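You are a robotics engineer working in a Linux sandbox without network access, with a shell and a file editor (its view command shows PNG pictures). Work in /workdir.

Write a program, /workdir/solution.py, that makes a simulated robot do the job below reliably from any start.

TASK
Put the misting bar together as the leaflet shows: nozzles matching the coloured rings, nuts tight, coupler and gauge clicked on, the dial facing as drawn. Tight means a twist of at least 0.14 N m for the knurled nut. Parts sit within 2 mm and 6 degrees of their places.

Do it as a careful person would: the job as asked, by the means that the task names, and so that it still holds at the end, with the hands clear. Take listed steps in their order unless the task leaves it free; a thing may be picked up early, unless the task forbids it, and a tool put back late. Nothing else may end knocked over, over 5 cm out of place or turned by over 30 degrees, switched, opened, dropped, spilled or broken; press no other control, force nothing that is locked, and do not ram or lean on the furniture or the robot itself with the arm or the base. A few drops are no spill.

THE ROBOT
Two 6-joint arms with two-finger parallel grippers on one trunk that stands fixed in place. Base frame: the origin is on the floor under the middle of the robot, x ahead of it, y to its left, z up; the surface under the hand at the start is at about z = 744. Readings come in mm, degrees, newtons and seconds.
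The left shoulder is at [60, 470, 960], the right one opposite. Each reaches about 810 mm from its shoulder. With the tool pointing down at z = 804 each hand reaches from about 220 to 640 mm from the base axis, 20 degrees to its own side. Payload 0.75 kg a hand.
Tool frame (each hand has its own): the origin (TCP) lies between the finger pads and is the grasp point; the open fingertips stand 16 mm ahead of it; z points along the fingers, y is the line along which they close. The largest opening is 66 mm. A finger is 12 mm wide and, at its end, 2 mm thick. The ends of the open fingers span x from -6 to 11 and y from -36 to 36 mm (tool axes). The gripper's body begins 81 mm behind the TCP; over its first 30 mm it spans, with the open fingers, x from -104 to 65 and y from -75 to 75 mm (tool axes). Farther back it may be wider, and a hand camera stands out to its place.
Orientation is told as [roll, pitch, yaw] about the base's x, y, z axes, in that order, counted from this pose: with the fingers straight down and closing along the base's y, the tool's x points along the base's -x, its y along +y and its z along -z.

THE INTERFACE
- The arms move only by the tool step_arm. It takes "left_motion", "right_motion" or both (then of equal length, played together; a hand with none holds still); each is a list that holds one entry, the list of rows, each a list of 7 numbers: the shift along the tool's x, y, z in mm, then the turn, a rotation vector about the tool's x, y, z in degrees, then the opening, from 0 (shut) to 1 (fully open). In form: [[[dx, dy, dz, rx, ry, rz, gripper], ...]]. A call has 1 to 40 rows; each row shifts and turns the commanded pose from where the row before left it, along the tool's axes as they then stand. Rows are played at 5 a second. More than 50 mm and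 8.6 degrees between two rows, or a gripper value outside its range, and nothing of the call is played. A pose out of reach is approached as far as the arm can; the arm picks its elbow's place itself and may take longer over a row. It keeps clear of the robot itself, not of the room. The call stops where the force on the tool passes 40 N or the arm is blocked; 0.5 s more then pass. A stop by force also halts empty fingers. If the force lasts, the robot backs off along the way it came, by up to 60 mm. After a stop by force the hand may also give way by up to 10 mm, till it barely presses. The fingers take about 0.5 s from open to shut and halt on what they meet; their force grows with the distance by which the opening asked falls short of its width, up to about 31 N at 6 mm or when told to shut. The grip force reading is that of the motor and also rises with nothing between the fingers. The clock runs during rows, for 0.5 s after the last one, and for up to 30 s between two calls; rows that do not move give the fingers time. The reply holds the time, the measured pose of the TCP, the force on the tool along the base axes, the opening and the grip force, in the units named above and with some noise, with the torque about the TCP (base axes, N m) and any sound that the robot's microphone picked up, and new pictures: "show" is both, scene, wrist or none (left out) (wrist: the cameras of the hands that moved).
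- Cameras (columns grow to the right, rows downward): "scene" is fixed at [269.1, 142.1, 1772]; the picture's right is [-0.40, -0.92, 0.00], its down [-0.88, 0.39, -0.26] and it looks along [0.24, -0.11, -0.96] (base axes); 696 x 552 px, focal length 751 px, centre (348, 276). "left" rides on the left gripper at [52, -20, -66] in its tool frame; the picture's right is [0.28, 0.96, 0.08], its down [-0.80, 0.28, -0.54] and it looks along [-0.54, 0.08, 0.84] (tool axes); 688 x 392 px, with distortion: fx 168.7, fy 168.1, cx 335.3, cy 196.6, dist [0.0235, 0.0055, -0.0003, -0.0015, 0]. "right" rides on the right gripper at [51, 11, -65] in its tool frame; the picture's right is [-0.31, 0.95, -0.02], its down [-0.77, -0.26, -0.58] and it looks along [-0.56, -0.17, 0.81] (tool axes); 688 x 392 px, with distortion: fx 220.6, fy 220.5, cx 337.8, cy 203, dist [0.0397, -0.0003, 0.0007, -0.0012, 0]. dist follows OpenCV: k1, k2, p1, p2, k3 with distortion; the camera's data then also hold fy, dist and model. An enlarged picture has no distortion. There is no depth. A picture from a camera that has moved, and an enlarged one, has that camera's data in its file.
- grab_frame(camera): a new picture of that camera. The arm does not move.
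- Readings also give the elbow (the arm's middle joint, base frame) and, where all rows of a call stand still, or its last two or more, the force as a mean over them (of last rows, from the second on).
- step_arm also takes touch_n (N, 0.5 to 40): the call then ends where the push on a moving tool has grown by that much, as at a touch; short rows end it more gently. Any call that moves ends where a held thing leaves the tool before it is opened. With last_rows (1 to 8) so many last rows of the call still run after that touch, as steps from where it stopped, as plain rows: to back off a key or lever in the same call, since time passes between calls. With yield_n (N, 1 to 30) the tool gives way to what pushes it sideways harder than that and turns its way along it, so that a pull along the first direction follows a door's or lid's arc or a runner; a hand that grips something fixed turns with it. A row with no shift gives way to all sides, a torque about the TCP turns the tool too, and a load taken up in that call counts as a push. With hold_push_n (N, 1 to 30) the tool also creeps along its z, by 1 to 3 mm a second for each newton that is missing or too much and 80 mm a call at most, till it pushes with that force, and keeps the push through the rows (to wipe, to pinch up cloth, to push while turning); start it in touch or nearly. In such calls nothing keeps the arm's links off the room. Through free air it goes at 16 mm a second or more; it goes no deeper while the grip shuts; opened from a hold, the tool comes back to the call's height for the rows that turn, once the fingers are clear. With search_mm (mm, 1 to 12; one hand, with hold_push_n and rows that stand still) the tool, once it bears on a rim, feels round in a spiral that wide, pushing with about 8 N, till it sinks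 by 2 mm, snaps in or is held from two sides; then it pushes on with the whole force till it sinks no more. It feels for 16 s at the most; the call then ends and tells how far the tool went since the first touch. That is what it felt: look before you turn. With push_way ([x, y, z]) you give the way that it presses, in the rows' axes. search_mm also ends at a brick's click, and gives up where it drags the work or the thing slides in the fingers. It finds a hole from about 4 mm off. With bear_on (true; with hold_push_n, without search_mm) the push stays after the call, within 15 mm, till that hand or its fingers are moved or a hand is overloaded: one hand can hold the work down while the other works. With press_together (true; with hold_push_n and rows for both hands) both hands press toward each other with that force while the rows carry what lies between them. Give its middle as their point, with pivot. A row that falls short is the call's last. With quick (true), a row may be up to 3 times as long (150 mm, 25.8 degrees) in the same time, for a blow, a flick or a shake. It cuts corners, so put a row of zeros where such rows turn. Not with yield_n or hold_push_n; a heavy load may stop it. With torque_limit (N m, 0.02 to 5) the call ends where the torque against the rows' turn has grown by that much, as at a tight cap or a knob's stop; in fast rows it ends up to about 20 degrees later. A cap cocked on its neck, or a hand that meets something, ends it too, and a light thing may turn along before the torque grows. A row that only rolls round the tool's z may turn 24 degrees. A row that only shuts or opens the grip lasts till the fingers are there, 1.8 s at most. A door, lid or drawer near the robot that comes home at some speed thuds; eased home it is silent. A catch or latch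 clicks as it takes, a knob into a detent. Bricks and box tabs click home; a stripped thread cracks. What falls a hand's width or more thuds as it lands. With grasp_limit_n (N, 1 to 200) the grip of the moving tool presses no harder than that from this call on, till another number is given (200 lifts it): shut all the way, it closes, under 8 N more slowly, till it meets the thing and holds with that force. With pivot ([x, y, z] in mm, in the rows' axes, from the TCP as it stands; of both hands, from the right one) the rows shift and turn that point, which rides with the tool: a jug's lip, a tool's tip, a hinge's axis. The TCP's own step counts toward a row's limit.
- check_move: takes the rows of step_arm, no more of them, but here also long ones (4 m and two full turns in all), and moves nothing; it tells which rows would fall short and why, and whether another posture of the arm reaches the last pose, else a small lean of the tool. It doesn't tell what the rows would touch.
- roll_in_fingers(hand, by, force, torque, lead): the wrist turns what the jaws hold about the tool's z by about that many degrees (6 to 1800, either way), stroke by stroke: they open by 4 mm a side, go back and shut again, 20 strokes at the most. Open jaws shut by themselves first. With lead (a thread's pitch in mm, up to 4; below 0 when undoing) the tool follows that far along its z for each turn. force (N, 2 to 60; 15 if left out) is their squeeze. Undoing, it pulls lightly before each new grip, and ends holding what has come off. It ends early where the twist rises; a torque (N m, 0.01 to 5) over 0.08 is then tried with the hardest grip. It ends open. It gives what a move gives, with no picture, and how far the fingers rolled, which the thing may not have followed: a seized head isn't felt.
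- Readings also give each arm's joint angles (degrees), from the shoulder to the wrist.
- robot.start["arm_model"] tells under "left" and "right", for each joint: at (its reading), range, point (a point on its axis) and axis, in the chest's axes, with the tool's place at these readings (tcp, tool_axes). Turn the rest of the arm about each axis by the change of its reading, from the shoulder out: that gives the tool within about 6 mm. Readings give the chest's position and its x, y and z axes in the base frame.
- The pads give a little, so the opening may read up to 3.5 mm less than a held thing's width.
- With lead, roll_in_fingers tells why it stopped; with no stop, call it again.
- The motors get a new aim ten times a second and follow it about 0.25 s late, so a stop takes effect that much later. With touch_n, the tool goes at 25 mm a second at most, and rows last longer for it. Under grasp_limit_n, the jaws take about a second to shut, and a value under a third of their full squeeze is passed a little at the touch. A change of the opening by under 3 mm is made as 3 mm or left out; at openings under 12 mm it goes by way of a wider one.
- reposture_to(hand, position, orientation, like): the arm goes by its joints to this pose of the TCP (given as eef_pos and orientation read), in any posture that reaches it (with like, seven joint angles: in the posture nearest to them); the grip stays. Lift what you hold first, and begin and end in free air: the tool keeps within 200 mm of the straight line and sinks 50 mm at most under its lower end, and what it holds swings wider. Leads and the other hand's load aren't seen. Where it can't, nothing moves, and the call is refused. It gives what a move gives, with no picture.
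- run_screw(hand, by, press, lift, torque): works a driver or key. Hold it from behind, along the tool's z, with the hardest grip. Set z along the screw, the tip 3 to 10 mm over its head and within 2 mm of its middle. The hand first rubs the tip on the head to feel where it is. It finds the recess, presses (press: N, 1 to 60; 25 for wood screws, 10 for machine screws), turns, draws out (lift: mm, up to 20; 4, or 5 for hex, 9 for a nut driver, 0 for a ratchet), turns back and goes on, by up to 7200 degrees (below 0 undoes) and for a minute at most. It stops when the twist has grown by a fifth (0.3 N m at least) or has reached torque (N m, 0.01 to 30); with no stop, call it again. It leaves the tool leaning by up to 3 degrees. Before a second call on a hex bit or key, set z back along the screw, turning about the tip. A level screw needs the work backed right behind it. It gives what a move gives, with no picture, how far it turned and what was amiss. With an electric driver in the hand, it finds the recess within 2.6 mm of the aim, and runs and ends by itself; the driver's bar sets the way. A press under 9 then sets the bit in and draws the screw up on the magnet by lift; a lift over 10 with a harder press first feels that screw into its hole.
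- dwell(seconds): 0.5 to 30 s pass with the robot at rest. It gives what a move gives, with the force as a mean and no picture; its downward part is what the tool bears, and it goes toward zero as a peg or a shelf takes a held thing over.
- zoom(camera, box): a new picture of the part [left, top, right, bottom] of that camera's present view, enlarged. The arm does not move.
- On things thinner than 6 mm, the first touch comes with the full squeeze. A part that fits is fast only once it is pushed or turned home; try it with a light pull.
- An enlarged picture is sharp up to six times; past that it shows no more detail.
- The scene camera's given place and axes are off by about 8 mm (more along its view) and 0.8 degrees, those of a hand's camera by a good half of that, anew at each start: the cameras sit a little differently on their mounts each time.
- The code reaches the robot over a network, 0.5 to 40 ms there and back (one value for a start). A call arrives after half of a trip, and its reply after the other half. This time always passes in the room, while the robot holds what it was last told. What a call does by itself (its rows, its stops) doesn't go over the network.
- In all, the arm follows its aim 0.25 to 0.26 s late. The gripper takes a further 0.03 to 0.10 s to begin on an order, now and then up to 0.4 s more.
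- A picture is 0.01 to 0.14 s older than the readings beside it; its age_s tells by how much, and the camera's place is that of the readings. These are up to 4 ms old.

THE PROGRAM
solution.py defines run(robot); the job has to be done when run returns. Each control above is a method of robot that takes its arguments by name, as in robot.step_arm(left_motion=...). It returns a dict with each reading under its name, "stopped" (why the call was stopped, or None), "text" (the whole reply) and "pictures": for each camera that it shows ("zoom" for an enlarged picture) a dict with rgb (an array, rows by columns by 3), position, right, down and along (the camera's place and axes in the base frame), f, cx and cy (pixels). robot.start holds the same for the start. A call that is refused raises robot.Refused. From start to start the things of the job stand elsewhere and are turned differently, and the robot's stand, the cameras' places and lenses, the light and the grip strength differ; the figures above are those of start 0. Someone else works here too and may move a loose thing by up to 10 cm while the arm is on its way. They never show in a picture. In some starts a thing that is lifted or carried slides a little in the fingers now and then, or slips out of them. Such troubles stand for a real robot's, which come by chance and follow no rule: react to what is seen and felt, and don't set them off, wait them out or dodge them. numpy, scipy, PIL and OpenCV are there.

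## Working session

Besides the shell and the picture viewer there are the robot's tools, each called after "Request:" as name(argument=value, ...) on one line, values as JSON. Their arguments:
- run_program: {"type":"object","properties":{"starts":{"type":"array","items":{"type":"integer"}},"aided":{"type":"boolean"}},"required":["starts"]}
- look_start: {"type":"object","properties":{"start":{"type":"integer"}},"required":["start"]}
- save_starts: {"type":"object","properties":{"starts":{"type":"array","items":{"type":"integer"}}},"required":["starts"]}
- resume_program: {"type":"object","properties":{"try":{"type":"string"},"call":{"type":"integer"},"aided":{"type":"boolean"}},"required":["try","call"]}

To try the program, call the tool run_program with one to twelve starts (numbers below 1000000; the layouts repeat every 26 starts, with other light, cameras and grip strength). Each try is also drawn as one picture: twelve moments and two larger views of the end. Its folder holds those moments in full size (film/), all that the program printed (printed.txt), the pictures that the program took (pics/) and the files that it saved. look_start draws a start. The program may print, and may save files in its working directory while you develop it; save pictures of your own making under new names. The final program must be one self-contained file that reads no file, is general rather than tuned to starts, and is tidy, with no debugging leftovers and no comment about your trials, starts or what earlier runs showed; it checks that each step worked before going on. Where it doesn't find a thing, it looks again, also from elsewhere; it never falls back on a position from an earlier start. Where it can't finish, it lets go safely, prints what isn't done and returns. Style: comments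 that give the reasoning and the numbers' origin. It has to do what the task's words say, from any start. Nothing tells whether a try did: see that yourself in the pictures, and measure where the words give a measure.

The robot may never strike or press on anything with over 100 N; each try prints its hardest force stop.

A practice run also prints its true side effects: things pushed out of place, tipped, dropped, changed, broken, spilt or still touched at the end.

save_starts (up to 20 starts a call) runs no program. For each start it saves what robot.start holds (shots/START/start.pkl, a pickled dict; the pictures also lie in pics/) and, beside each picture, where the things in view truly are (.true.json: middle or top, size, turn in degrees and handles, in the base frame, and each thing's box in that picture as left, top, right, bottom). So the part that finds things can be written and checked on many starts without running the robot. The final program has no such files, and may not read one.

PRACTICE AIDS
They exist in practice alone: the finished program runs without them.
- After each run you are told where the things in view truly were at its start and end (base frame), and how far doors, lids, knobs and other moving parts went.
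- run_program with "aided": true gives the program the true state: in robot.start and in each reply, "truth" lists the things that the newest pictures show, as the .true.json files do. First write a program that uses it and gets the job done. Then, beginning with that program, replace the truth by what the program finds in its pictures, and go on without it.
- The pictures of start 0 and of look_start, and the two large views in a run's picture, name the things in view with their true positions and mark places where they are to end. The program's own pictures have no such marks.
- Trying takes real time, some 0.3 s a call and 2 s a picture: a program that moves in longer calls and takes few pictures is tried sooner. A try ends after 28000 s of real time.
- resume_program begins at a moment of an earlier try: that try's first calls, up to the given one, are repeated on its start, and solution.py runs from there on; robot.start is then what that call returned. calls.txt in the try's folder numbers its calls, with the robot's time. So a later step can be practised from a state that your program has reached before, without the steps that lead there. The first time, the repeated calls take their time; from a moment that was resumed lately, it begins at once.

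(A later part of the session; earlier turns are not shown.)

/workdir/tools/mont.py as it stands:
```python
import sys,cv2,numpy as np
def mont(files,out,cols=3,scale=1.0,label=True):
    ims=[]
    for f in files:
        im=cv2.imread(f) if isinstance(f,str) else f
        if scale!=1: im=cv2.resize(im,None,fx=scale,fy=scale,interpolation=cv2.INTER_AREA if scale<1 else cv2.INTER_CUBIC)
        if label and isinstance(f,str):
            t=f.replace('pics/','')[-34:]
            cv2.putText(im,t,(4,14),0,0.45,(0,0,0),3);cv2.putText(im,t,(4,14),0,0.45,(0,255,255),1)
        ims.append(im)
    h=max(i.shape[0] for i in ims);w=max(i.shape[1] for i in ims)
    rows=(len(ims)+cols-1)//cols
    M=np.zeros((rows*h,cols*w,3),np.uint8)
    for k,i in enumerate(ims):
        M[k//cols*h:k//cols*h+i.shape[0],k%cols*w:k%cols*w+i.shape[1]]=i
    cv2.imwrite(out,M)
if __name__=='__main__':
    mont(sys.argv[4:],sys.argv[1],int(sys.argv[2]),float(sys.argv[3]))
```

```bash
cd /workdir && cat src/h_plan.py; cat exp/x22.py; cat exp/ld.py; cat b.sh; ls runs/087_start2079/pics | tail -30
```

```text
# ----------------------------------------------------------------------------------------------
# Planning. Pointing straight down, a hand reaches only 600 mm from its shoulder; much of the work
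# lies farther out and needs a leaning tool. Every tool pose gets a cost for its lean, for joints
# near their limits and for closeness to other things; the cost is infinite where it won't do.
# ----------------------------------------------------------------------------------------------

MOST_LEAN = 58  # beyond this the hand's camera hangs lower than the fingertips
RELAY_COST = 5  # of setting a part down on the way and taking it anew

# The joints' ranges, less room for corrections. Elbow and wrist are kept from going straight: with the
# elbow bent by under 40 degrees, a hand comes down several millimetres off its mark.
JOINT_LOW, JOINT_HIGH = np.array([(-110, -90, 28, -150, 12, -169), (110, 69, 160, 150, 120, 169)])
JOINT_COMFORT, JOINT_COST = (20, 6, 32, 50, 12, 30), (1, 1, 7, 1, 1, 1)

# For round parts: the height on the part down to which the fingertips go, and its width there.
HOLDS = {"strainer": (22.7, 17.8), "nut": (2.5, 31.6), "coupler": (6, 25.6), **dict.fromkeys(NOZZLES, (6.8, 13.5))}
PLAY = 14  # by so much the fingers open wider than a part


@functools.cache
def grasps(kind):
    """Tool poses in the thing's frame, and the thing's width between the fingers for each."""
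    def family(width, places, turns, leans, short=0):
        return [(place @ about_z @ about_y @ shift(z=short), width) for place, about_z, about_y
                in itertools.product(places.reshape(-1, 4, 4), spin("z", turns), spin("y", leans))]

    if kind == "gauge":
        # Across the head's rim (away from the stem), across its faces, or across the socket.
        holds = (family(38.8, GAUGE_HEAD, np.r_[50:131:20, -130:-49:20], np.r_[0:360:10])
                 + family(18, shift(*GAUGE_HEAD[:3, 3]), (0, 180), np.r_[-50:51:10])
                 + family(25.6, shift(z=11), np.r_[0:360:10], np.r_[75:151:15, -150:-74:15], short=3))
    elif kind == "bar":
        # Across the tube beside the middle port; held farther out, the bar would slew when it's slid.
        places = shift([-30, 30], 0, TUBE_HEIGHT)[:, None] @ spin("x", np.r_[-30:31:10])
        holds = family(27, places, (0, 180), np.r_[-40:41:10])
    else:
        leans = np.arange(-180, 180, 5)
        floor, width = HOLDS[kind]
        tip = np.interp(np.abs(leans), (0, 25, 60, 90), (5.5, 7.6, 7.6, 5))  # lowest corner, from PAD
        by_flange = (np.abs(leans) > 100) & (kind in NOZZLES)
        holds = list(zip(shift(z=np.where(by_flange, 3, floor + tip)) @ spin("y", leans),
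                         np.where(by_flange, 17.9, width)))
        # One that lies crosswise far out can only be had end to end.
        length = max(piece.corners[:, 2].max() for piece in SHAPES[kind])
        holds += family(length, shift(z=length / 2) @ spin("x", 90), (0, 180), [0])
    poses, widths = map(np.array, zip(*holds))
    return poses @ DOWN @ shift(*-PAD), widths


def alike(kind):
    """The turns that leave a part looking the same."""
    return spin("z", np.arange(0, 360, 10) if kind in HOLDS else [0])


def off_table(poses, width, level):
    """The tool poses, raised by up to 3 mm where the fingertips would touch the table."""
    tips = np.array([(x, side * (width / 2 + 1.6), 16.2, 1) for x in (-1.7, 8.3) for side in (-1, 1)])
    return shift(z=np.clip(level + 1.2 - (poses[..., 2, :] @ tips.T).min(-1), 0, 3)) @ poses


@functools.cache
def hand_points(hand, width):
    """The outside of a hand: fingers, camera, rail, motor housing and wrist."""
    fingers = fingers_shape(width)
    camera = block("black", (-12, 15), (-16, 16), (-28, 0), shift(*hand.camera.place[:3, 3]))
    return np.r_[surface(fingers[:2], 7), surface(fingers[2:] + [camera], 13), surface(SHAPES["gripper"], 22)]


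class Terrain:
    """Height map of all that a hand has to keep clear of, grown by a few margins."""

    CELL, CORNER, SIZE = 1.5, np.array([50, -1000]), (700, 1340)
    MARGINS = {1.5: np.inf, 3: 3, 6: 1, 10.5: 0.4}  # cost of coming nearer than so many mm

    def __init__(self, level, things):
        self.level = level
        self.heights = np.full(self.SIZE, level, np.float32)
        self.heights[:self.cells((180, 0))[0]] = 835  # the plate that carries the arms
        solids = [apply(thing.pose(), piece.corners) for thing in things for piece in thing.pieces]
        for corners in sorted(solids, key=lambda solid: solid[:, 2].max()):
            plan = cv2.convexHull(self.cells(corners)[:, ::-1].copy())
            cv2.fillConvexPoly(self.heights, plan, float(corners[:, 2].max()))
        self.grown = []
        for margin in self.MARGINS:
            disc = cv2.getStructuringElement(cv2.MORPH_ELLIPSE, (2 * round(margin / self.CELL) + 1,) * 2)
            grown = cv2.dilate(self.heights, disc)
            self.grown.append((grown + margin * (grown > level + 1)).ravel())

    def cells(self, points):
        cells = (np.asarray(points)[..., :2] - self.CORNER) / self.CELL + 0.5
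        return cells.clip(0, np.subtract(self.SIZE, 1)).astype(np.int32)

    def crowding(self, poses, points):
        """For each pose, the cost of how near the points that ride on it come to anything."""
        world = points @ poses[:, :3, :3].swapaxes(1, 2) + poses[:, None, :3, 3]
        cells = self.cells(world)
        cells = cells[..., 0] * self.SIZE[1] + cells[..., 1]
        touches = [(world[..., 2] < grown[cells]).any(1) for grown in self.grown]
        return np.select(touches, list(self.MARGINS.values()))

    def room(self, points):
        """Distance from each point on the table to the nearest thing."""
        room = cv2.distanceTransform((self.heights < self.level + 1).astype(np.uint8), cv2.DIST_L2, 5)
        return room[tuple(self.cells(points).T)] * self.CELL


def joints_for(hand, poses):
    """About what the motors read at these true poses, taking the sag of a stretched arm."""
    return solve(inverse(hand.parent.pose()) @ poses) - hand.errors(gravity_torques((0, 50, 60, 0, 45, 0)))


def strain(hand, poses):
    joints = joints_for(hand, poses)
    margins = np.minimum(joints - JOINT_LOW, JOINT_HIGH - joints) / JOINT_COMFORT
    return np.where(margins < 0, np.inf, np.maximum(1 - margins, 0) ** 2) @ JOINT_COST


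def apart(poses, pose):
    """How much poses differ: 1 stands for 100 mm or about 40 degrees."""
    return norm((poses - pose) * (1, 1, 1, 0.01), axis=(-2, -1))


def pose_costs(hand, poses, width, terrain):
    """Cost of each of a stack of tool poses, with the fingers open this wide."""
    lean = np.arccos(np.clip(-poses[..., 2, 2], -1, 1)) / RAD
    skew = np.arcsin(np.clip(poses[..., 2, 1], -1, 1)) / RAD  # one finger lower than the other
    costs = np.where((lean < MOST_LEAN) & (np.abs(skew) < 42), (lean / 45) ** 2 + (skew / 25) ** 2, np.inf)
    for failure in hand.failures:
        costs += 1.5 * (apart(poses, failure) < 0.45)
    good = np.isfinite(costs)
    costs[good] += strain(hand, poses[good])
    good = np.isfinite(costs)
    costs[good] += terrain.crowding(poses[good], hand_points(hand, width))
    return costs


class Reach:
    """For a part at one place: the cheapest tool pose for each hand and grasp, and its cost."""

    def __init__(self, hands, kind, place, terrain):
        holds, widths = grasps(kind)
        self.hands, self.place, self.widths = hands, place, widths
        poses = place @ alike(kind)[:, None] @ holds
        costs = np.zeros((len(hands),) + poses.shape[:2])
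        for width in set(widths):
            same = widths == width
            poses[:, same] = off_table(poses[:, same], width + PLAY, terrain.level)
            for number, hand in enumerate(hands):
                costs[number][:, same] = pose_costs(hand, poses[:, same], width + PLAY, terrain)
        for number, hand in enumerate(hands):
            # A camera that looks along the part's axis can't see whether the part has tipped.
            sight = (holds @ hand.camera.place)[:, :3, 3] - blob_centre(kind)
            costs[number] += 2 * (np.abs(sight[:, 2]) > np.cos(24 * RAD) * norm(sight, axis=1))
        self.costs, self.poses = costs.min(1), poses[costs.argmin(1), np.arange(len(holds))]

    def best(self, extra=0):
        """The hand, tool pose and width that cost least, with some extra costs added."""
        number, grasp = np.unravel_index((self.costs + extra).argmin(), self.costs.shape)
        return self.hands[number], self.poses[number, grasp], self.widths[grasp]


def holding_costs(hands, part):
    """A Reach's costs for a held part: only the hand and the grasp that it is in are to be had."""
    holds, widths = grasps(part.kind)
    hold = inverse(part.local())
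    rows = slice(0 if part.kind == "gauge" else 2, 3)
    misfit = apart(holds[:, rows], hold[rows]) + np.abs(widths - part.parent.width)
    costs = np.full((len(hands), len(holds)), np.inf)
    costs[hands.index(part.parent), misfit.argmin()] = 0
    return costs


def first_leg(taking, goal, relays):
    """Cheapest way for a part, given the costs of taking it, by up to three relays to the goal. Gives
    the whole cost, and for its first leg the numbers of the hand and the grasp and where it ends."""
    stops = [goal] + relays
    costs = np.array([stop.costs for stop in stops])
    onward = np.r_[0, np.full(len(relays), np.inf)][:, None, None]
    for _ in range(3):
        onward[1:] = RELAY_COST + (costs[1:] + (costs + onward).min(0)).min((1, 2), keepdims=True)
    total = taking + costs + onward
    stop, hand, grasp = np.unravel_index(total.argmin(), total.shape)
    return total.min(), hand, grasp, stops[stop]


def best_stroke(hands, place, terrain):
    """The hand, and its poses in a nut's frame, for a long clockwise turn of the nut. A leaning tool
    has to swing round the nut, which its reach allows for about a third of a turn."""
    holds, widths = grasps("nut")
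    strokes = spin("z", np.arange(720, 0, -5))[:, None] @ holds
    best = 0, None, []
    for hand in hands:
        possible = np.isfinite(pose_costs(hand, place @ strokes, widths[0] + PLAY, terrain))
        elbows = joints_for(hand, place @ strokes)[..., 2]
        lengths = np.zeros(len(holds), int)
        for last in range(len(strokes)):
            # Where a stroke begins the hand has to land, which goes badly with a straight elbow.
            lengths = (lengths + 1) * (possible[last] & (elbows[last] > np.where(lengths, 38, 50)))
            merits = lengths * -holds[:, 2, 2] ** 3 * (lengths > 3)
            grasp = merits.argmax()
            if merits[grasp] > best[0]:
                best = merits[grasp], hand, strokes[last + 1 - lengths[grasp]:last + 1, grasp]
    return best[1:]
def run(robot):
    j=restore(robot,'/workdir/runs/073_start2065/p20.pkl')
    for h in j.hands: h.read(robot.start);h.aim=h.reading.copy()
    h=j.hands[1];h.opening=0
    def show(tag):
        t=robot.grab_frame(camera='right')['truth']
        t=t['things'] if isinstance(t,dict) else t
        print(tag,h.reading[:3,3],h.force,[(x['name'][:8],*x['centre'],x.get('tilt')) for x in t if x['name']=='misting bar' or x['centre'][1]>60 and ('nut' in x['name'] or 'yellow' in x['name'])])
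    show('start');goal=shift(-3.5,-.7,-1.5)@h.pose()
    for k in range(3):
        by=difference(goal,h.pose())[:2]
        if norm(by)<1.5: break
        h.nudge(by,.7);show('nudge')
    h.grip(h.width+1+PLAY);show('open');j.lift(h);show('lift')
import sys,pickle,json,glob,time,types
sys.path.insert(0,'/workdir/tools');import build
build.load(globals());exec(open('/workdir/tools/dbg.py').read())
np.set_printoptions(precision=1,suppress=True,linewidth=200)
def log(*a): print(*a)
def note_fit(*a): pass
class U(pickle.Unpickler):
    def find_class(s,m,n): return globals()[n] if n in globals() and not m.startswith(('numpy','scipy','builtins')) else super().find_class(m,n)
def ld(p): return U(open(p,'rb')).load()
cd /workdir; python3 tools/build.py tools/dbg.py tools/hooks.py "$@" && python3 -m py_compile solution.py
458_left.json
458_left.png
459_zoom.json
459_zoom.png
470_left.json
470_left.png
473_left.json
473_left.png
474_zoom.json
474_zoom.png
478_right.json
478_right.png
480_scene.json
480_scene.png
481_zoom.json
481_zoom.png
482_zoom.json
482_zoom.png
483_zoom.json
483_zoom.png
484_zoom.json
484_zoom.png
485_zoom.json
485_zoom.png
486_zoom.json
486_zoom.png
488_left.json
488_left.png
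491_right.json
491_right.png
```

View /workdir/runs/087_start2079/film.png

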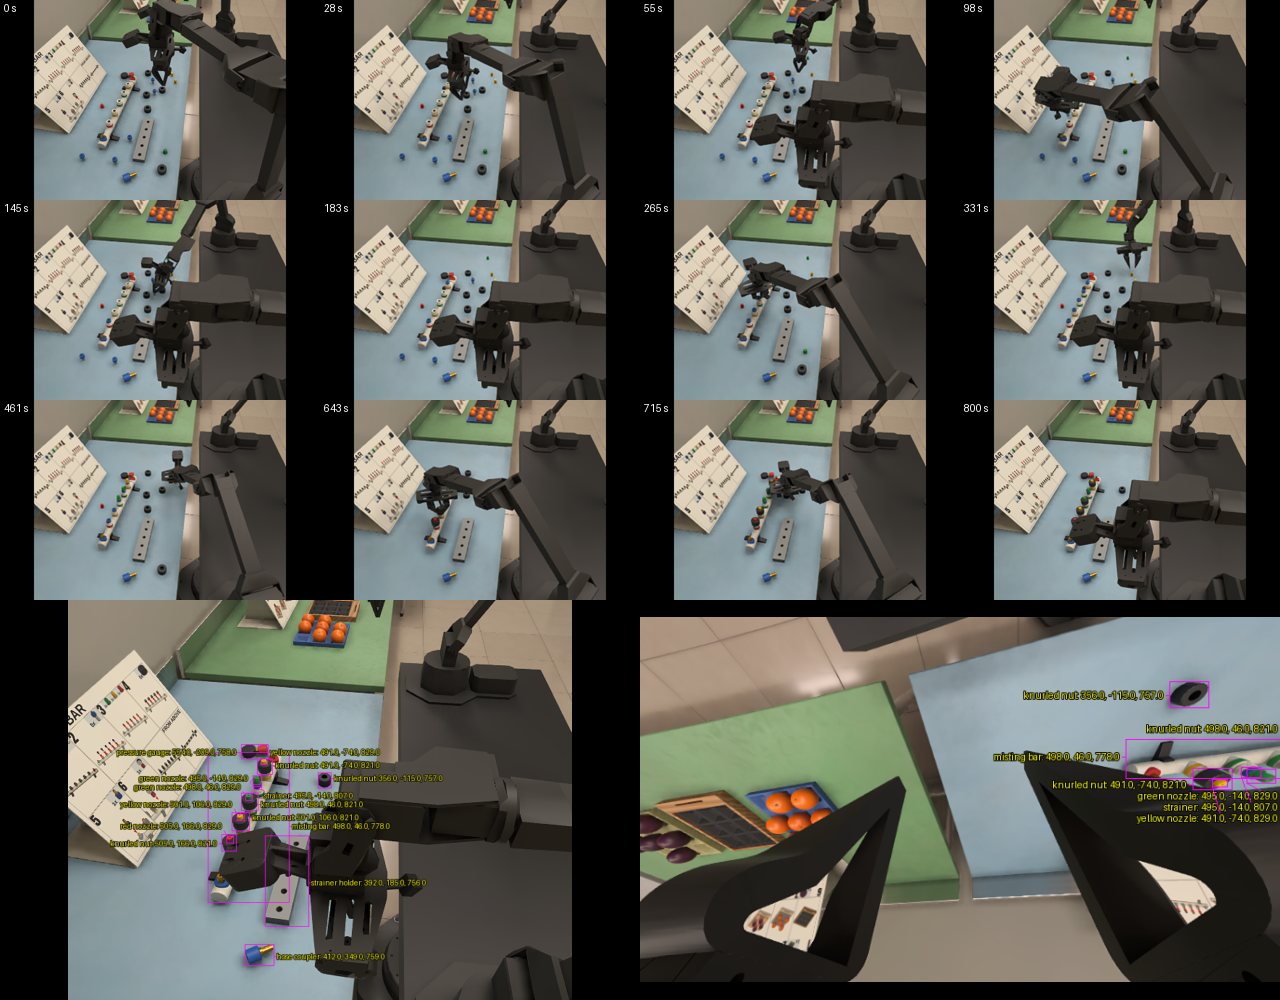

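```bash
cd /workdir && rm -f v/a.png; P=runs/087_start2079/pics; python3 tools/mont.py v/a.png 2 1.0 $P/458_left.png $P/459_zoom.png $P/470_left.png $P/473_left.png $P/474_zoom.png $P/478_right.png $P/488_left.png $P/491_right.png; ls $P | grep png | tail -32 | tr '\n' ' '
```

```text
367_zoom.png 379_left.png 382_left.png 383_zoom.png 385_left.png 399_left.png 400_zoom.png 412_left.png 415_left.png 416_zoom.png 419_right.png 427_right.png 428_zoom.png 441_right.png 444_right.png 445_zoom.png 449_left.png 458_left.png 459_zoom.png 470_left.png 473_left.png 474_zoom.png 478_right.png 480_scene.png 481_zoom.png 482_zoom.png 483_zoom.png 484_zoom.png 485_zoom.png 486_zoom.png 488_left.png 491_right.png 
```

View /workdir/v/a.png

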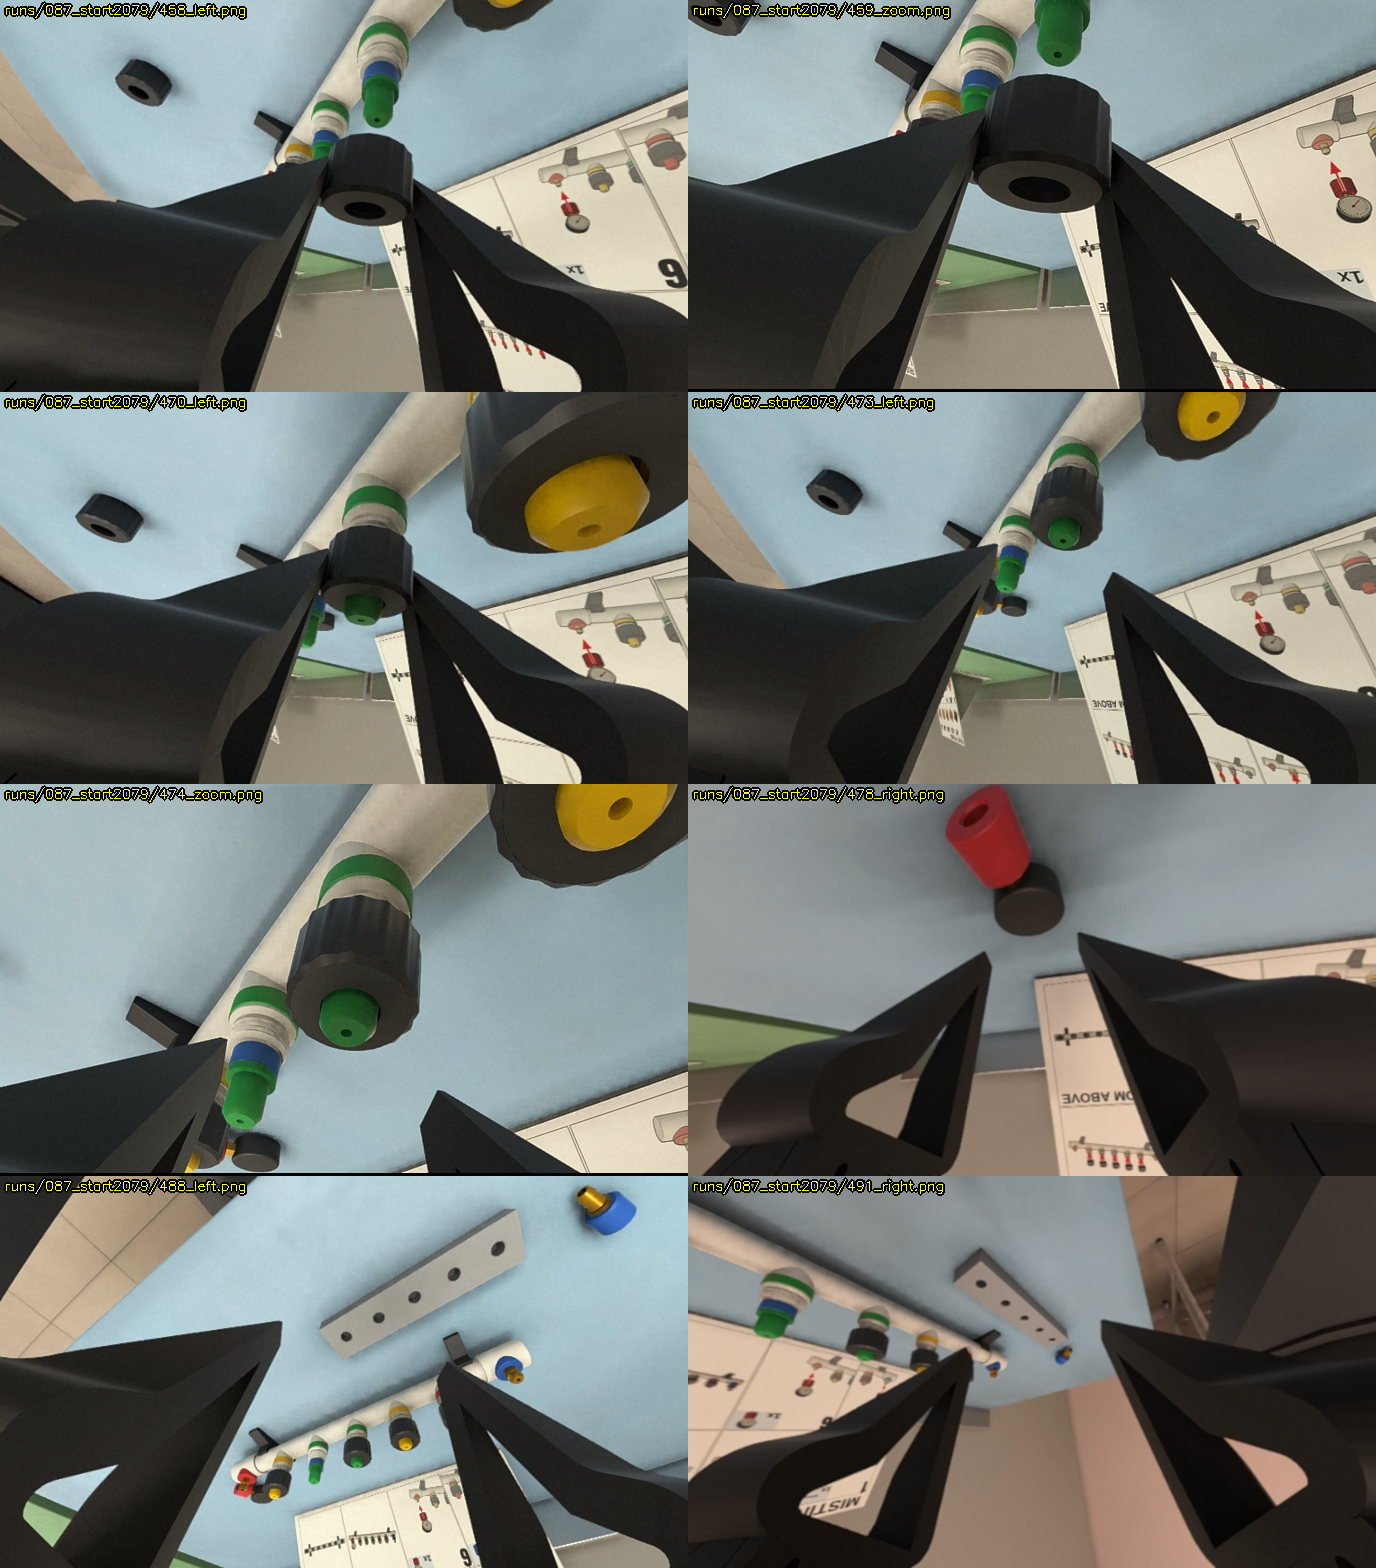

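```bash
cd /workdir && rm -f v/a.png; P=runs/087_start2079/pics; python3 tools/mont.py v/a.png 2 1.0 $P/480_scene.png $P/481_zoom.png $P/482_zoom.png $P/484_zoom.png; ls $P | grep png | head -32 | tr '\n' ' '; cat tools/dbg.py; cat tools/hooks.py
```

```text
000_left.png 000_right.png 000_scene.png 001_scene.png 008_scene.png 009_zoom.png 010_zoom.png 011_zoom.png 012_zoom.png 013_zoom.png 015_zoom.png 018_left.png 021_left.png 024_left.png 026_zoom.png 028_zoom.png 033_right.png 036_right.png 039_right.png 041_zoom.png 043_zoom.png 048_left.png 058_left.png 059_zoom.png 077_left.png 078_zoom.png 083_right.png 096_right.png 097_zoom.png 112_right.png 113_zoom.png 117_left.png def draw_fit(pic,fits,sc=1):
    im=cv2.resize((255*(pic.rgb[...,::-1].clip(0,255)/255)**.8).astype(np.uint8),None,fx=sc,fy=sc,interpolation=cv2.INTER_CUBIC)
    for f in fits:
        if not hasattr(f,'dbg'): continue
        o,ok,_=f.dbg
        for u,g in zip(o.pixels,ok): cv2.circle(im,tuple(np.round(((u+.5)*sc-.5)*16).astype(int)),8,(0,255,0) if g else (255,0,255),-1,cv2.LINE_AA,4)
        cv2.putText(im,'%.2f'%f.support,tuple((o.pixels.max(0)*sc).clip(12,pic.size*sc-[30,3]).astype(int)),0,.4,(0,255,255),1)
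    return im
import pickle,time,sys,types,traceback
np.set_printoptions(precision=1,suppress=True,linewidth=220)
_L=open('log.txt','w');NC=[0];_F=[];LAST=[None]
def flush():
    if _F:
        fs=_F[:];_F.clear();p=fs[0][0]
        print(NC[0],'  see',p.camera.name,' '.join('%s%s%.2f/%d'%('+'*bool(t),f.thing.kind[:3],f.support,f.length) for _,f,t in fs if f.length>5),file=_L)
        cv2.imwrite(f'd{NC[0]:04d}.jpg',draw_fit(p,[f for _,f,t in fs]))
def log(*a): flush();print(NC[0],*[('%.2f'%x if isinstance(x,float) else x) for x in a],file=_L,flush=True)
def note_fit(p,f,tag=''): _F.append((p,f,tag))
def note_call(rig,c,r):
    flush();NC[0]+=1;LAST[0]=r
    ex=' | '.join(l for l in r['text'].split('\n') if l.strip() and 'joints allow' not in l and 'stops so far' not in l and not l.startswith(('left_','right_','chest','time_s')))
    if c not in('zoom','grab_frame') and (r['stopped'] or ex): log('TEXT',c,ex[:400])
def _mod():
    m=sys.modules.setdefault(Rig.__module__,types.ModuleType(Rig.__module__));m.__dict__.update({k:v for k,v in globals().items() if isinstance(v,type)})
def save(j,name):
    r=j.robot;j.robot=None;_mod();pickle.dump((j,NC[0]),open(name+'.pkl','wb'));j.robot=r;log('SAVED',name)
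def restore(robot,path):
    _mod();j,NC[0]=pickle.load(open(path,'rb'));j.robot=robot;return j
_T=open('there.txt','w');HYP=[0]
def note_there(part,a,b,c): print(NC[0],HYP[0],part.kind.replace(' ','_'),int(part.place[0,3]),'%.2f %.2f %d'%(a,b,c),file=_T,flush=True)
```

View /workdir/v/a.png

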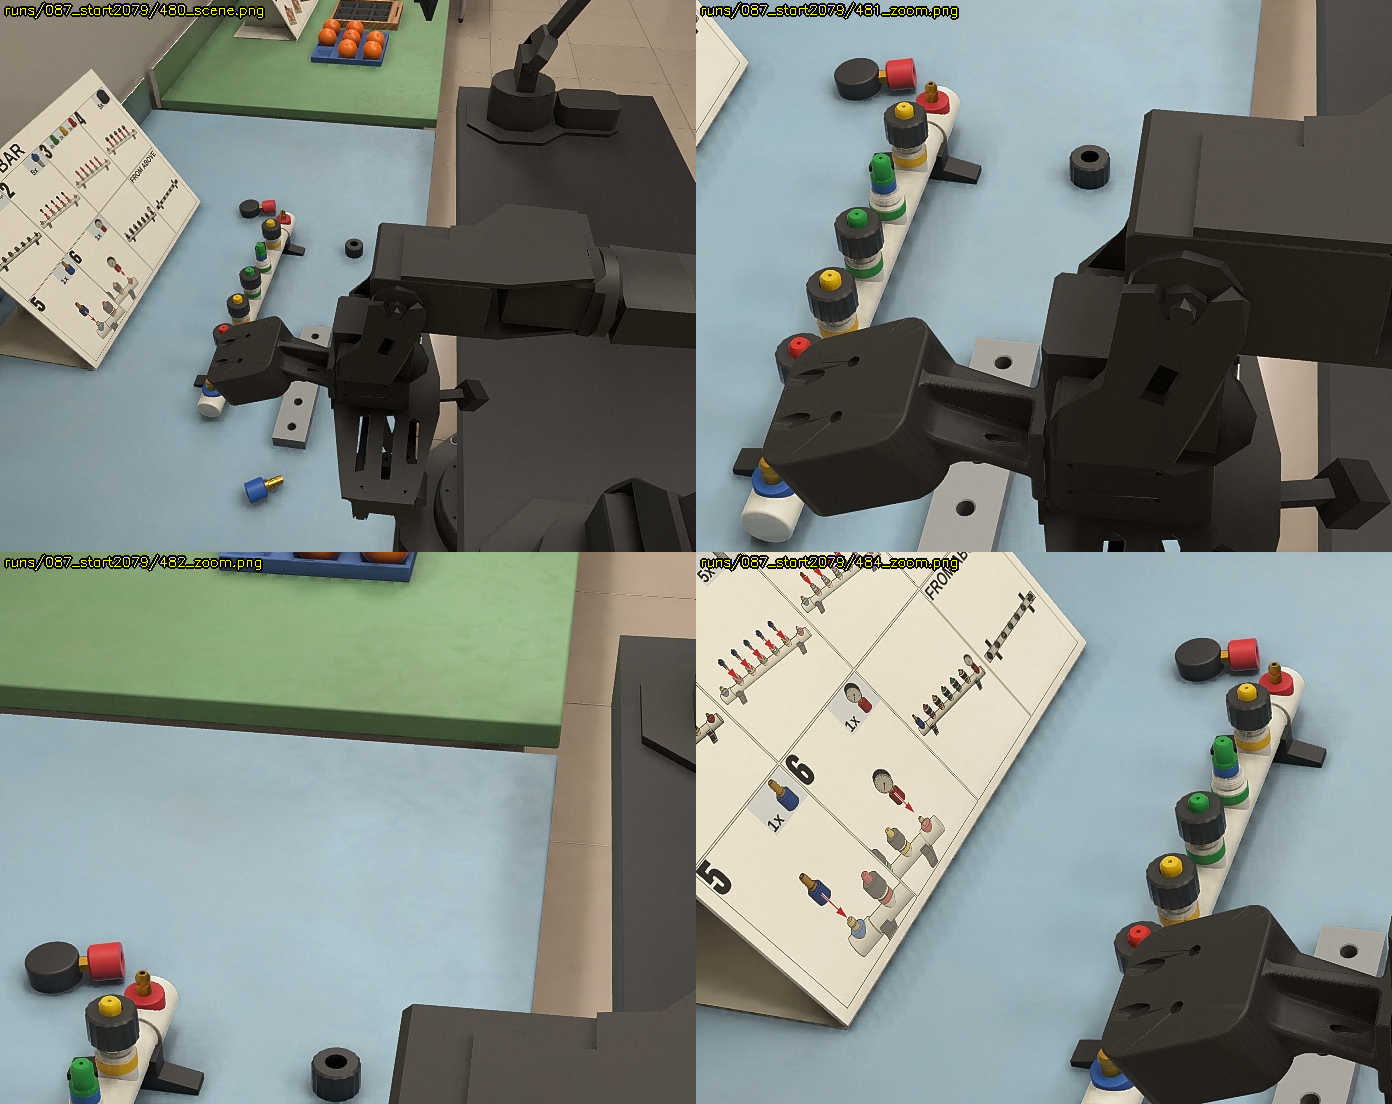

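```bash
cd /workdir && P=runs/087_start2084/pics; ls $P | grep png | sort -n | tail -62 | tr '\n' ' '; echo; P=runs/087_start2089/pics; ls $P | grep png | sort -n | tail -42 | tr '\n' ' '; cat src/e_arm.py src/f_motion.py
```

```text
1124_zoom.png 1125_zoom.png 1126_zoom.png 1128_left.png 1132_right.png 1135_scene.png 1136_zoom.png 1137_zoom.png 1138_zoom.png 1139_zoom.png 1140_zoom.png 1141_zoom.png 1143_left.png 1146_right.png 1149_scene.png 1150_zoom.png 1151_zoom.png 1152_zoom.png 1153_zoom.png 1154_zoom.png 1155_zoom.png 1157_left.png 1160_right.png 1168_right.png 1170_scene.png 1171_zoom.png 1172_zoom.png 1173_zoom.png 1174_zoom.png 1175_zoom.png 1176_zoom.png 1178_left.png 1181_right.png 1184_scene.png 1185_zoom.png 1186_zoom.png 1187_zoom.png 1188_zoom.png 1189_zoom.png 1190_zoom.png 1192_left.png 1195_right.png 1203_right.png 1205_scene.png 1206_zoom.png 1207_zoom.png 1208_zoom.png 1209_zoom.png 1210_zoom.png 1211_zoom.png 1213_left.png 1216_right.png 1219_left.png 1223_right.png 1225_right.png 1228_left.png 1231_right.png 1234_left.png 1236_left.png 1238_left.png 1242_right.png 1244_right.png 
357_zoom.png 369_right.png 372_right.png 373_zoom.png 376_right.png 385_right.png 386_zoom.png 398_right.png 402_right.png 404_scene.png 405_zoom.png 406_zoom.png 407_zoom.png 408_zoom.png 409_zoom.png 410_zoom.png 412_left.png 415_right.png 419_left.png 423_right.png 425_right.png 428_left.png 432_right.png 434_scene.png 435_zoom.png 436_zoom.png 437_zoom.png 438_zoom.png 439_zoom.png 440_zoom.png 442_left.png 445_right.png 448_left.png 453_right.png 455_right.png 458_left.png 462_right.png 465_left.png 467_left.png 469_left.png 472_right.png 474_right.png # ----------------------------------------------------------------------------------------------
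# Arms. Link sizes and joint ranges are those of robot.start["arm_model"]. Joints, from the trunk
# out: waist, shoulder, elbow, forearm roll, wrist, tool roll.
# ----------------------------------------------------------------------------------------------

UPPER_ARM = np.array([59.55, 0, 300])
FOREARM, HAND = 300.0, 199.8
ELBOW_STRAIGHT = np.arctan2(UPPER_ARM[0], UPPER_ARM[2]) / RAD
DOWN = spin("y", 180)  # the tool at orientation [0, 0, 0]
OPEN = 66.0
PAD = np.array([3, 0, 10.7])  # middle of the largest circle in a fingertip's face


def links(joints):
    """Frames of the six joints and of the tool, from the shoulder."""
    q = np.moveaxis(np.asarray(joints, float), -1, 0)
    steps = [spin("z", q[0]), spin("y", q[1]), shift(*UPPER_ARM) @ spin("y", q[2] - 90),
             shift(FOREARM) @ spin("x", q[3]), spin("y", q[4]), spin("x", q[5]),
             shift(HAND) @ spin("y", 90)]
    return list(itertools.accumulate(steps, np.matmul))


def solve(poses):
    """Joints for tool poses given from the shoulder, with the elbow up and the wrist bent down.
    Beyond reach the arm comes out almost straight."""
    wrist = poses[..., :3, 3] - HAND * poses[..., :3, 2]
    upper = norm(UPPER_ARM)
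    span = np.clip(norm(wrist, axis=-1), 50, upper + FOREARM - 3)
    lift = np.arccos(np.clip((upper ** 2 + span ** 2 - FOREARM ** 2) / (2 * upper * span), -1, 1))
    bend = np.arccos(np.clip((span ** 2 - upper ** 2 - FOREARM ** 2) / (2 * upper * FOREARM), -1, 1))
    waist = heading(wrist)
    shoulder = (np.arctan2(norm(wrist[..., :2], axis=-1), wrist[..., 2]) - lift) / RAD - ELBOW_STRAIGHT
    elbow = bend / RAD + ELBOW_STRAIGHT
    rest = spin("y", 90 - shoulder - elbow) @ spin("z", -waist) @ poses @ spin("y", -90)
    return np.stack([waist, shoulder, elbow, np.arctan2(rest[..., 1, 0], -rest[..., 2, 0]) / RAD,
                     np.arccos(np.clip(rest[..., 0, 0], -1, 1)) / RAD,
                     np.arctan2(rest[..., 0, 1], rest[..., 0, 2]) / RAD], -1)


def joint_axes(frames):
    """Direction of each joint's axis, and a point on it."""
    return (np.array([f[:3, k] for f, k in zip(frames, (2, 1, 1, 0, 1, 0))]),
            np.array([f[:3, 3] for f in frames[:6]]))


def gravity_torques(joints):
    """Rough load on each joint in N m, from guessed link masses; only its trend matters."""
    frames = links(joints)
    axes, points = joint_axes(frames)
    masses = [(1, 0.8, UPPER_ARM / 2), (2, 0.7, (150, 0, 0)), (4, 0.3, (60, 0, 0)), (5, 0.5, (100, 0, 20))]
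    torques = np.zeros(6)
    for link, kg, centre in masses:
        levers = apply(frames[link], centre) - points[:link + 1]
        torques[:link + 1] += (np.cross(levers, -9.8e-3 * kg * UP) * axes[:link + 1]).sum(1)
    return torques


class Arm(Node):
    """One arm. As a node it is the tool's true pose; `joints` is what the motors read."""

    # What the joint offsets leave unexplained of the tool's pose; it changes with the posture.
    SLACK = (0.5, 0.5, 0.5, 0.15, 0.15, 0.15)

    def __init__(self, belief, side, start):
        self.side = side
        shoulder = np.add(start["chest position"], start["arm_model"][side]["point"][1])
        self.base = shift(*shoulder.round())
        super().__init__(belief, Node(belief, None, self.base, (4, 4, 4, 0.3, 0.3, 0)), None, self.SLACK)
        self.offsets = belief.add((1.2, 0.9, 0.9, 2.8, 1.8, 3))
        self.sag = belief.add((0, 0.1, 0.15, 1, 1, 0))  # degrees per N m
        self.fingers = Thing(belief, "fingers", self, (0.2, 0.1, 0.2, 0.1, 0.1, 0.1))
        self.body = Thing(belief, "gripper", self)
        self.joints = None
        self.read(start)
        # The task gives a hand camera's errors as a good half of 8 mm and 0.8 degrees.
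        self.camera = Camera(self.belief, side, self, start, self.reading, (4.5, 4.5, 4.5, 0.5, 0.5, 0.5))

    def read(self, reply):
        def value(name):
            return np.array(reply[f"{self.side}_{name}"], float)

        roll, pitch, yaw = value("orientation")
        self.reading = shift(*value("eef_pos")) @ spin("z", yaw) @ spin("y", pitch) @ spin("x", roll) @ DOWN
        before, self.joints = self.joints, solve(inverse(self.base) @ self.reading)
        self.load = gravity_torques(self.joints)
        if before is not None:
            self.belief.fade(self.slot, self.SLACK, np.exp(-norm(self.joints - before) / 60))
        self.angles = value("joint angles")
        self.width, self.force, self.torque = float(value("gripper_width")), value("wrist_force"), value("torque")

    def errors(self, load):
        return self.belief.mean[self.offsets] + self.belief.mean[self.sag] * load

    def local(self):
        return nudged(links(self.joints + self.errors(self.load))[-1], self.belief.mean[self.slot])

    def jacobian(self):
        rates = super().jacobian()
        axes, points = joint_axes(self.parent.pose() @ links(self.joints + self.errors(self.load)))
        per_joint = np.r_[np.cross(points, axes).T, axes.T] * RAD
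        rates[:, self.offsets] += per_joint
        rates[:, self.sag] += per_joint * self.load
        return rates

    def reading_for(self, pose):
        """The reading at which the tool truly has this pose."""
        joints = solve(nudged(inverse(self.parent.pose()) @ pose, -self.belief.mean[self.slot]))
        return self.base @ links(joints - self.errors(gravity_torques(joints - self.belief.mean[self.offsets])))[-1]


class Camera(Node):
    def __init__(self, belief, name, parent, start, carrier, spread):
        data = start["pictures"][name]
        axes = Rotation.from_matrix(np.array([data["right"], data["down"], data["along"]]).T).as_matrix()
        super().__init__(belief, parent, inverse(carrier) @ frame(axes, data["position"]), spread)
        self.name, self.lens = name, data
class Blocked(Exception):
    """A move that should have been free was stopped."""


def eased(count):
    """Shares of a way, row by row, that start and end slowly."""
    return (1 - np.cos(np.linspace(0, np.pi, int(count) + 2)[1:])) / 2


def line(start, by, pace=12):
    """Poses along a straight nudge, about `pace` mm apart."""
    by = np.pad(np.asarray(by, float), (0, 6 - len(by)))
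    return [nudged(start, by * share) for share in eased(max(norm(by[:3]) / pace, norm(by[3:]) / 4))]


def path(*corners):
    """Poses along brisk straight lines from corner to corner."""
    return [pose for start, end in zip(corners, corners[1:]) for pose in line(start, difference(end, start), 20)]


class Hand(Arm):
    """An arm that can be moved. The robot never tells the pose it is commanded to, and rows count
    from that pose, so `aim` keeps track of it."""

    RANGE = np.array([(-174, -103, 3, -174, 3, -174), (174, 69.8, 177, 174, 125, 174)])

    def __init__(self, rig, side):
        super().__init__(rig.belief, side, rig.robot.start)
        self.rig = rig
        self.aim = self.reading.copy()
        self.opening = OPEN
        self.failures = []  # true poses at which something went wrong; plans try others first

    def joints_at(self, aims):
        return solve(inverse(self.base) @ aims)

    def swing(self, start, end, pace=1.0):
        """Aims that lead from one to another with all joints turning evenly."""
        start, end = self.joints_at(start), self.joints_at(end)
        poses = links(np.linspace(start, end, 21))[-1]
        steps = np.array([difference(b, a) for a, b in zip(poses, poses[1:])])
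        rows = 20 * max(norm(steps[:, :3], axis=1).max() / 30, norm(steps[:, 3:], axis=1).max() / 5.2)
        return list(self.base @ links(start + np.outer(eased(rows / pace + 1), end - start))[-1])

    def row_to(self, pose):
        # The robot rounds rows to 0.1 mm and 0.01 degrees.
        step = inverse(self.aim) @ pose
        move, twist = step[:3, 3].round(1), turn_vector(step[:3, :3]).round(2)
        self.aim = self.aim @ frame(turn(twist), move)
        return [*move.tolist(), *twist.tolist(), min(float(self.opening) / OPEN, 1.0)]

    def play(self, aims, **options):
        """Go through the aims, a row each, kept within the joints' ranges and a row's limits."""
        rows = []
        for aim in self.base @ links(self.joints_at(np.array(aims)).clip(*self.RANGE))[-1]:
            start, by = self.aim, difference(aim, self.aim)
            count = int(max(norm(by[:3]) / 49, norm(by[3:]) / 8.4)) + 1
            rows += [self.row_to(nudged(start, by * (k + 1) / count)) for k in range(count)]
        for first in range(0, len(rows), 40):
            reply = self.rig.call("step_arm", **{self.side + "_motion": [rows[first:first + 40]]}, **options)
            if reply["stopped"] or "out of reach" in reply["text"]:
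                self.aim = self.reading.copy()
                raise Blocked(reply["stopped"] or "a pose was out of reach")
        return reply

    def nudge(self, by, pace=12):
        return self.play(line(self.aim, by, pace))

    def grip(self, opening, **options):
        """Open or shut the fingers. A stop halts them too, so they are then told once more."""
        self.opening = opening
        for _ in range(2):
            with contextlib.suppress(Blocked):
                return self.play([self.aim] * 2, **options)

    def grasp(self):
        """Shut gently, then firmly. At full speed a fingertip may jam on a part's edge with a jolt."""
        for squeeze in (5, 200):
            self.grip(0, grasp_limit_n=squeeze)

    def settle(self):
        """Make the aim known after the robot has shifted it by itself: a move by the joints, even
        to where the hand already is, sets the aim outright."""
        self.aim = self.reading.copy()
        orientation = Rotation.from_matrix((self.aim @ DOWN)[:3, :3]).as_euler("xyz", degrees=True)
        with contextlib.suppress(Blocked):
            self.rig.call("reposture_to", hand=self.side, position=self.aim[:3, 3].tolist(),
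                          orientation=orientation.tolist(), like=self.angles.tolist())

    def press(self, aims, push, **options):
        """Go through the aims while bearing straight down with `push` newtons."""
        self.play(aims, hold_push_n=push, push_way=(-self.pose()[2, :3]).tolist(), **options)

    def turned(self, angle):
        """The aim, turned about the upright through the fingertips."""
        pivot = shift(*apply(self.pose(), PAD))
        return pivot @ spin("z", angle) @ inverse(pivot) @ self.aim

    def backlash(self, pose):
        """So far the aim has to come down before a hand that has risen to this pose follows it."""
        return 8 + 3.4 * RAD * norm(pose[:2, 3] - self.base[:2, 3])

    def above(self, aim, height):
        """Where to come down to an aim from, so that the shoulder turns through its 3 degrees of
        backlash. Far out the way has to slant, or the elbow would make the whole descent."""
        joints = self.joints_at(aim)
        starts = shift(*np.outer(spin("z", joints[0])[:2, 0], -np.arange(20)), height) @ aim
        return starts[np.minimum(joints[1] - self.joints_at(starts)[:, 1], 3).argmax()]

    def correction(self, goal, turn=False):
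        """The nudge that should bring the tool down to a true pose, given the joints' friction."""
        by = difference(goal, self.pose()) * np.repeat([1, turn], 3)
        lead = self.aim[:3, 3] - self.reading[:3, 3]
        out, across = spin("z", self.joints[0])[:3, :2].T
        # The waist only starts once its aim leads by about 0.12 degrees.
        side = np.sign(by[:3] @ across) * across
        if by[:3] @ side > 0.4:
            by[:3] += side * max(0, 0.12 * RAD * norm(self.reading[:2, 3] - self.base[:2, 3]) - lead @ side)
        # Going in or out, shoulder and elbow work against each other. The one that has to reverse
        # sticks, and the tool drops; so no more of that is asked than the descent makes up for.
        outward, downward = self.joints_at(shift(*np.c_[out, -UP]) @ self.reading)[:, 1] - self.joints[1]
        limit = max(-by[2], 1) * max(downward / max(outward, 1e-3), 0.6 * (self.joints[2] > 70))
        by[:3] += out * (np.clip(by[:3] @ out, -limit, limit) - by[:3] @ out)
        return by

    def land(self, goal):
        """Come down on a true pose in shrinking steps; that is good to about a millimetre. Always
        sinking keeps the friction on one side. Only the first step turns, as turns shake the wrist.
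        Gives how far aside the tool has ended, or infinity if something was in the way."""
        for attempt in range(3):
            if attempt or norm(difference(goal, self.pose())[3:]) > 3:
                start = shift(z=28) @ self.reading_for(goal)
                top = self.above(start, self.backlash(goal))
                self.play(path(self.aim, shift(z=top[2, 3] - self.aim[2, 3]) @ self.aim, top, start))
            for step, share in enumerate((0.35, 0.35, 0, 0)):
                error = difference(goal, self.pose())
                log("  land", self.side, error, (self.aim - self.reading)[:3, 3], self.joints[2], self.force[2])  # DBG
                if error[2] < -4 and self.force[2] > 12:  # friction alone reads less on the way down
                    return np.inf
                if error[2] < -1.5:
                    self.nudge(self.correction(shift(z=-error[2] * share) @ goal, turn=step == 0), 6)
            error = difference(goal, self.pose())
            log("  landed", attempt, error)  # DBG
            if norm(error[:2]) < 2.8 and error[2] < 4:
                break
        else:
            self.failures.append(goal)
        return norm(error[:2])

    def sink(self, goal, aside=(0, 0)):
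        """Go down to a true pose until something bears the hand with 5 N; all but the last 9 mm of
        the way lie `aside`. Gives the height that is left."""
        free = np.clip(self.force[2], 1.5, 3)
        for _ in range(20):
            height = self.pose()[2, 3] - goal[2, 3]
            if height < 0.6 or self.force[2] > free + 5:
                break
            height = max(height - 4.5, -1)
            by = self.correction(shift(*np.multiply(aside, height > 9), height) @ goal)
            self.nudge(by[:3] * (0.7, 0.7, 1), 0.7)
            log("  sink", difference(self.pose(), goal), (self.aim - self.reading)[:3, 3], self.force)  # DBG
        return self.pose()[2, 3] - goal[2, 3]

    def draw_out(self, goal):
        """Rise straight up, and once off what bore the hand, toward a true pose. In a plain lift the
        wrist starts long before the shoulder and swings the tool several millimetres aside. Here the
        aim of each joint gains only what that joint still lacks."""
        start, end = self.reading.copy(), self.reading_for(goal)
        for _ in range(40):
            if self.reading[2, 3] > end[2, 3]:
                break
            ahead = (end if self.reading[2, 3] > start[2, 3] + 2.5 else start).copy()
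            ahead[2, 3] = self.reading[2, 3] + 4
            self.play([self.base @ links(self.joints_at(self.aim) + 0.8 * (self.joints_at(ahead) - self.joints))[-1]])
            log("  draw", difference(self.pose(), goal), self.force)  # DBG


class Rig:
    def __init__(self, robot):
        self.robot, self.belief = robot, Belief()
        self.hands = [Hand(self, side) for side in ("left", "right")]
        self.scene = Camera(self.belief, "scene", None, robot.start, np.eye(4), (8, 8, 10, 0.7, 0.7, 0.7))

    def call(self, control, **arguments):
        try:
            reply = getattr(self.robot, control)(**arguments)
        except self.robot.Refused as refusal:
            log("REFUSED", refusal)  # DBG
            raise Blocked(refusal) from refusal
        note_call(self, control, reply)  # DBG
        if "left_eef_pos" in reply:
            for hand in self.hands:
                hand.read(reply)
        return reply

    def picture(self, camera, points=None):
        """The camera's whole view, or as much of it as shows the points, enlarged."""
        if camera.parent:
            camera.parent.blur((0.15, 0.15, 0.15, 0.05, 0.05, 0.05))  # a soft arm is never quite still
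        if points is None:
            return Picture(self.call("grab_frame", camera=camera.name)["pictures"][camera.name], camera)
        lens = camera.lens
        size = np.array(lens["rgb"].shape[1::-1])
        seen = apply(inverse(camera.pose()), points)
        pixels = seen[:, :2] / np.maximum(seen[:, 2:], 1) * lens["f"] + (lens["cx"], lens["cy"])
        low, high = pixels.min(0).clip(0, size), pixels.max(0).clip(0, size)
        half = size / 2 * np.clip(((high - low + 16) / size).max(), 1 / 6, 1)  # sharp up to six times
        middle = ((low + high) / 2).clip(half, size - half)
        box = np.r_[middle - half, middle + half].round().tolist()
        return Picture(self.call("zoom", camera=camera.name, box=box)["pictures"]["zoom"], camera)
```

```bash
cd /workdir && P=runs/087_start2084/pics; ls $P | grep png | sort -n | tail -150 | head -95 | grep -v zoom | tr '\n' ' '; rm -f v/a.png; python3 tools/mont.py v/a.png 3 0.7 $P/1160_right.png $P/1168_right.png $P/1178_left.png $P/1181_right.png $P/1195_right.png $P/1203_right.png $P/1213_left.png $P/1216_right.png $P/1219_left.png $P/1205_scene.png $P/1206_zoom.png
```

```text
374_left.png 383_left.png 395_left.png 398_left.png 403_right.png 411_right.png 424_right.png 427_right.png 430_right.png 439_right.png 452_right.png 455_right.png 459_left.png 471_left.png 486_left.png 497_left.png 509_left.png 523_left.png 535_left.png 550_left.png 562_left.png 576_left.png 588_left.png 602_left.png 614_left.png 624_left.png 638_left.png 650_left.png 660_left.png 675_left.png 686_left.png 697_left.png 709_left.png 723_right.png 734_right.png 746_right.png 757_right.png 768_right.png 780_right.png 791_right.png 802_right.png 814_right.png 829_right.png 840_right.png 856_right.png 867_right.png 878_right.png 890_right.png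 901_right.png 912_right.png 924_right.png 935_right.png 948_right.png 962_right.png 975_right.png 989_right.png 1007_right.png 1016_right.png 1025_right.png 1029_left.png 1042_left.png 1054_left.png 1058_right.png 1066_left.png 1083_left.png 1099_scene.png 1107_left.png 1110_right.png 1118_right.png 1120_scene.png 1128_left.png 1132_right.png 1135_scene.png 
```

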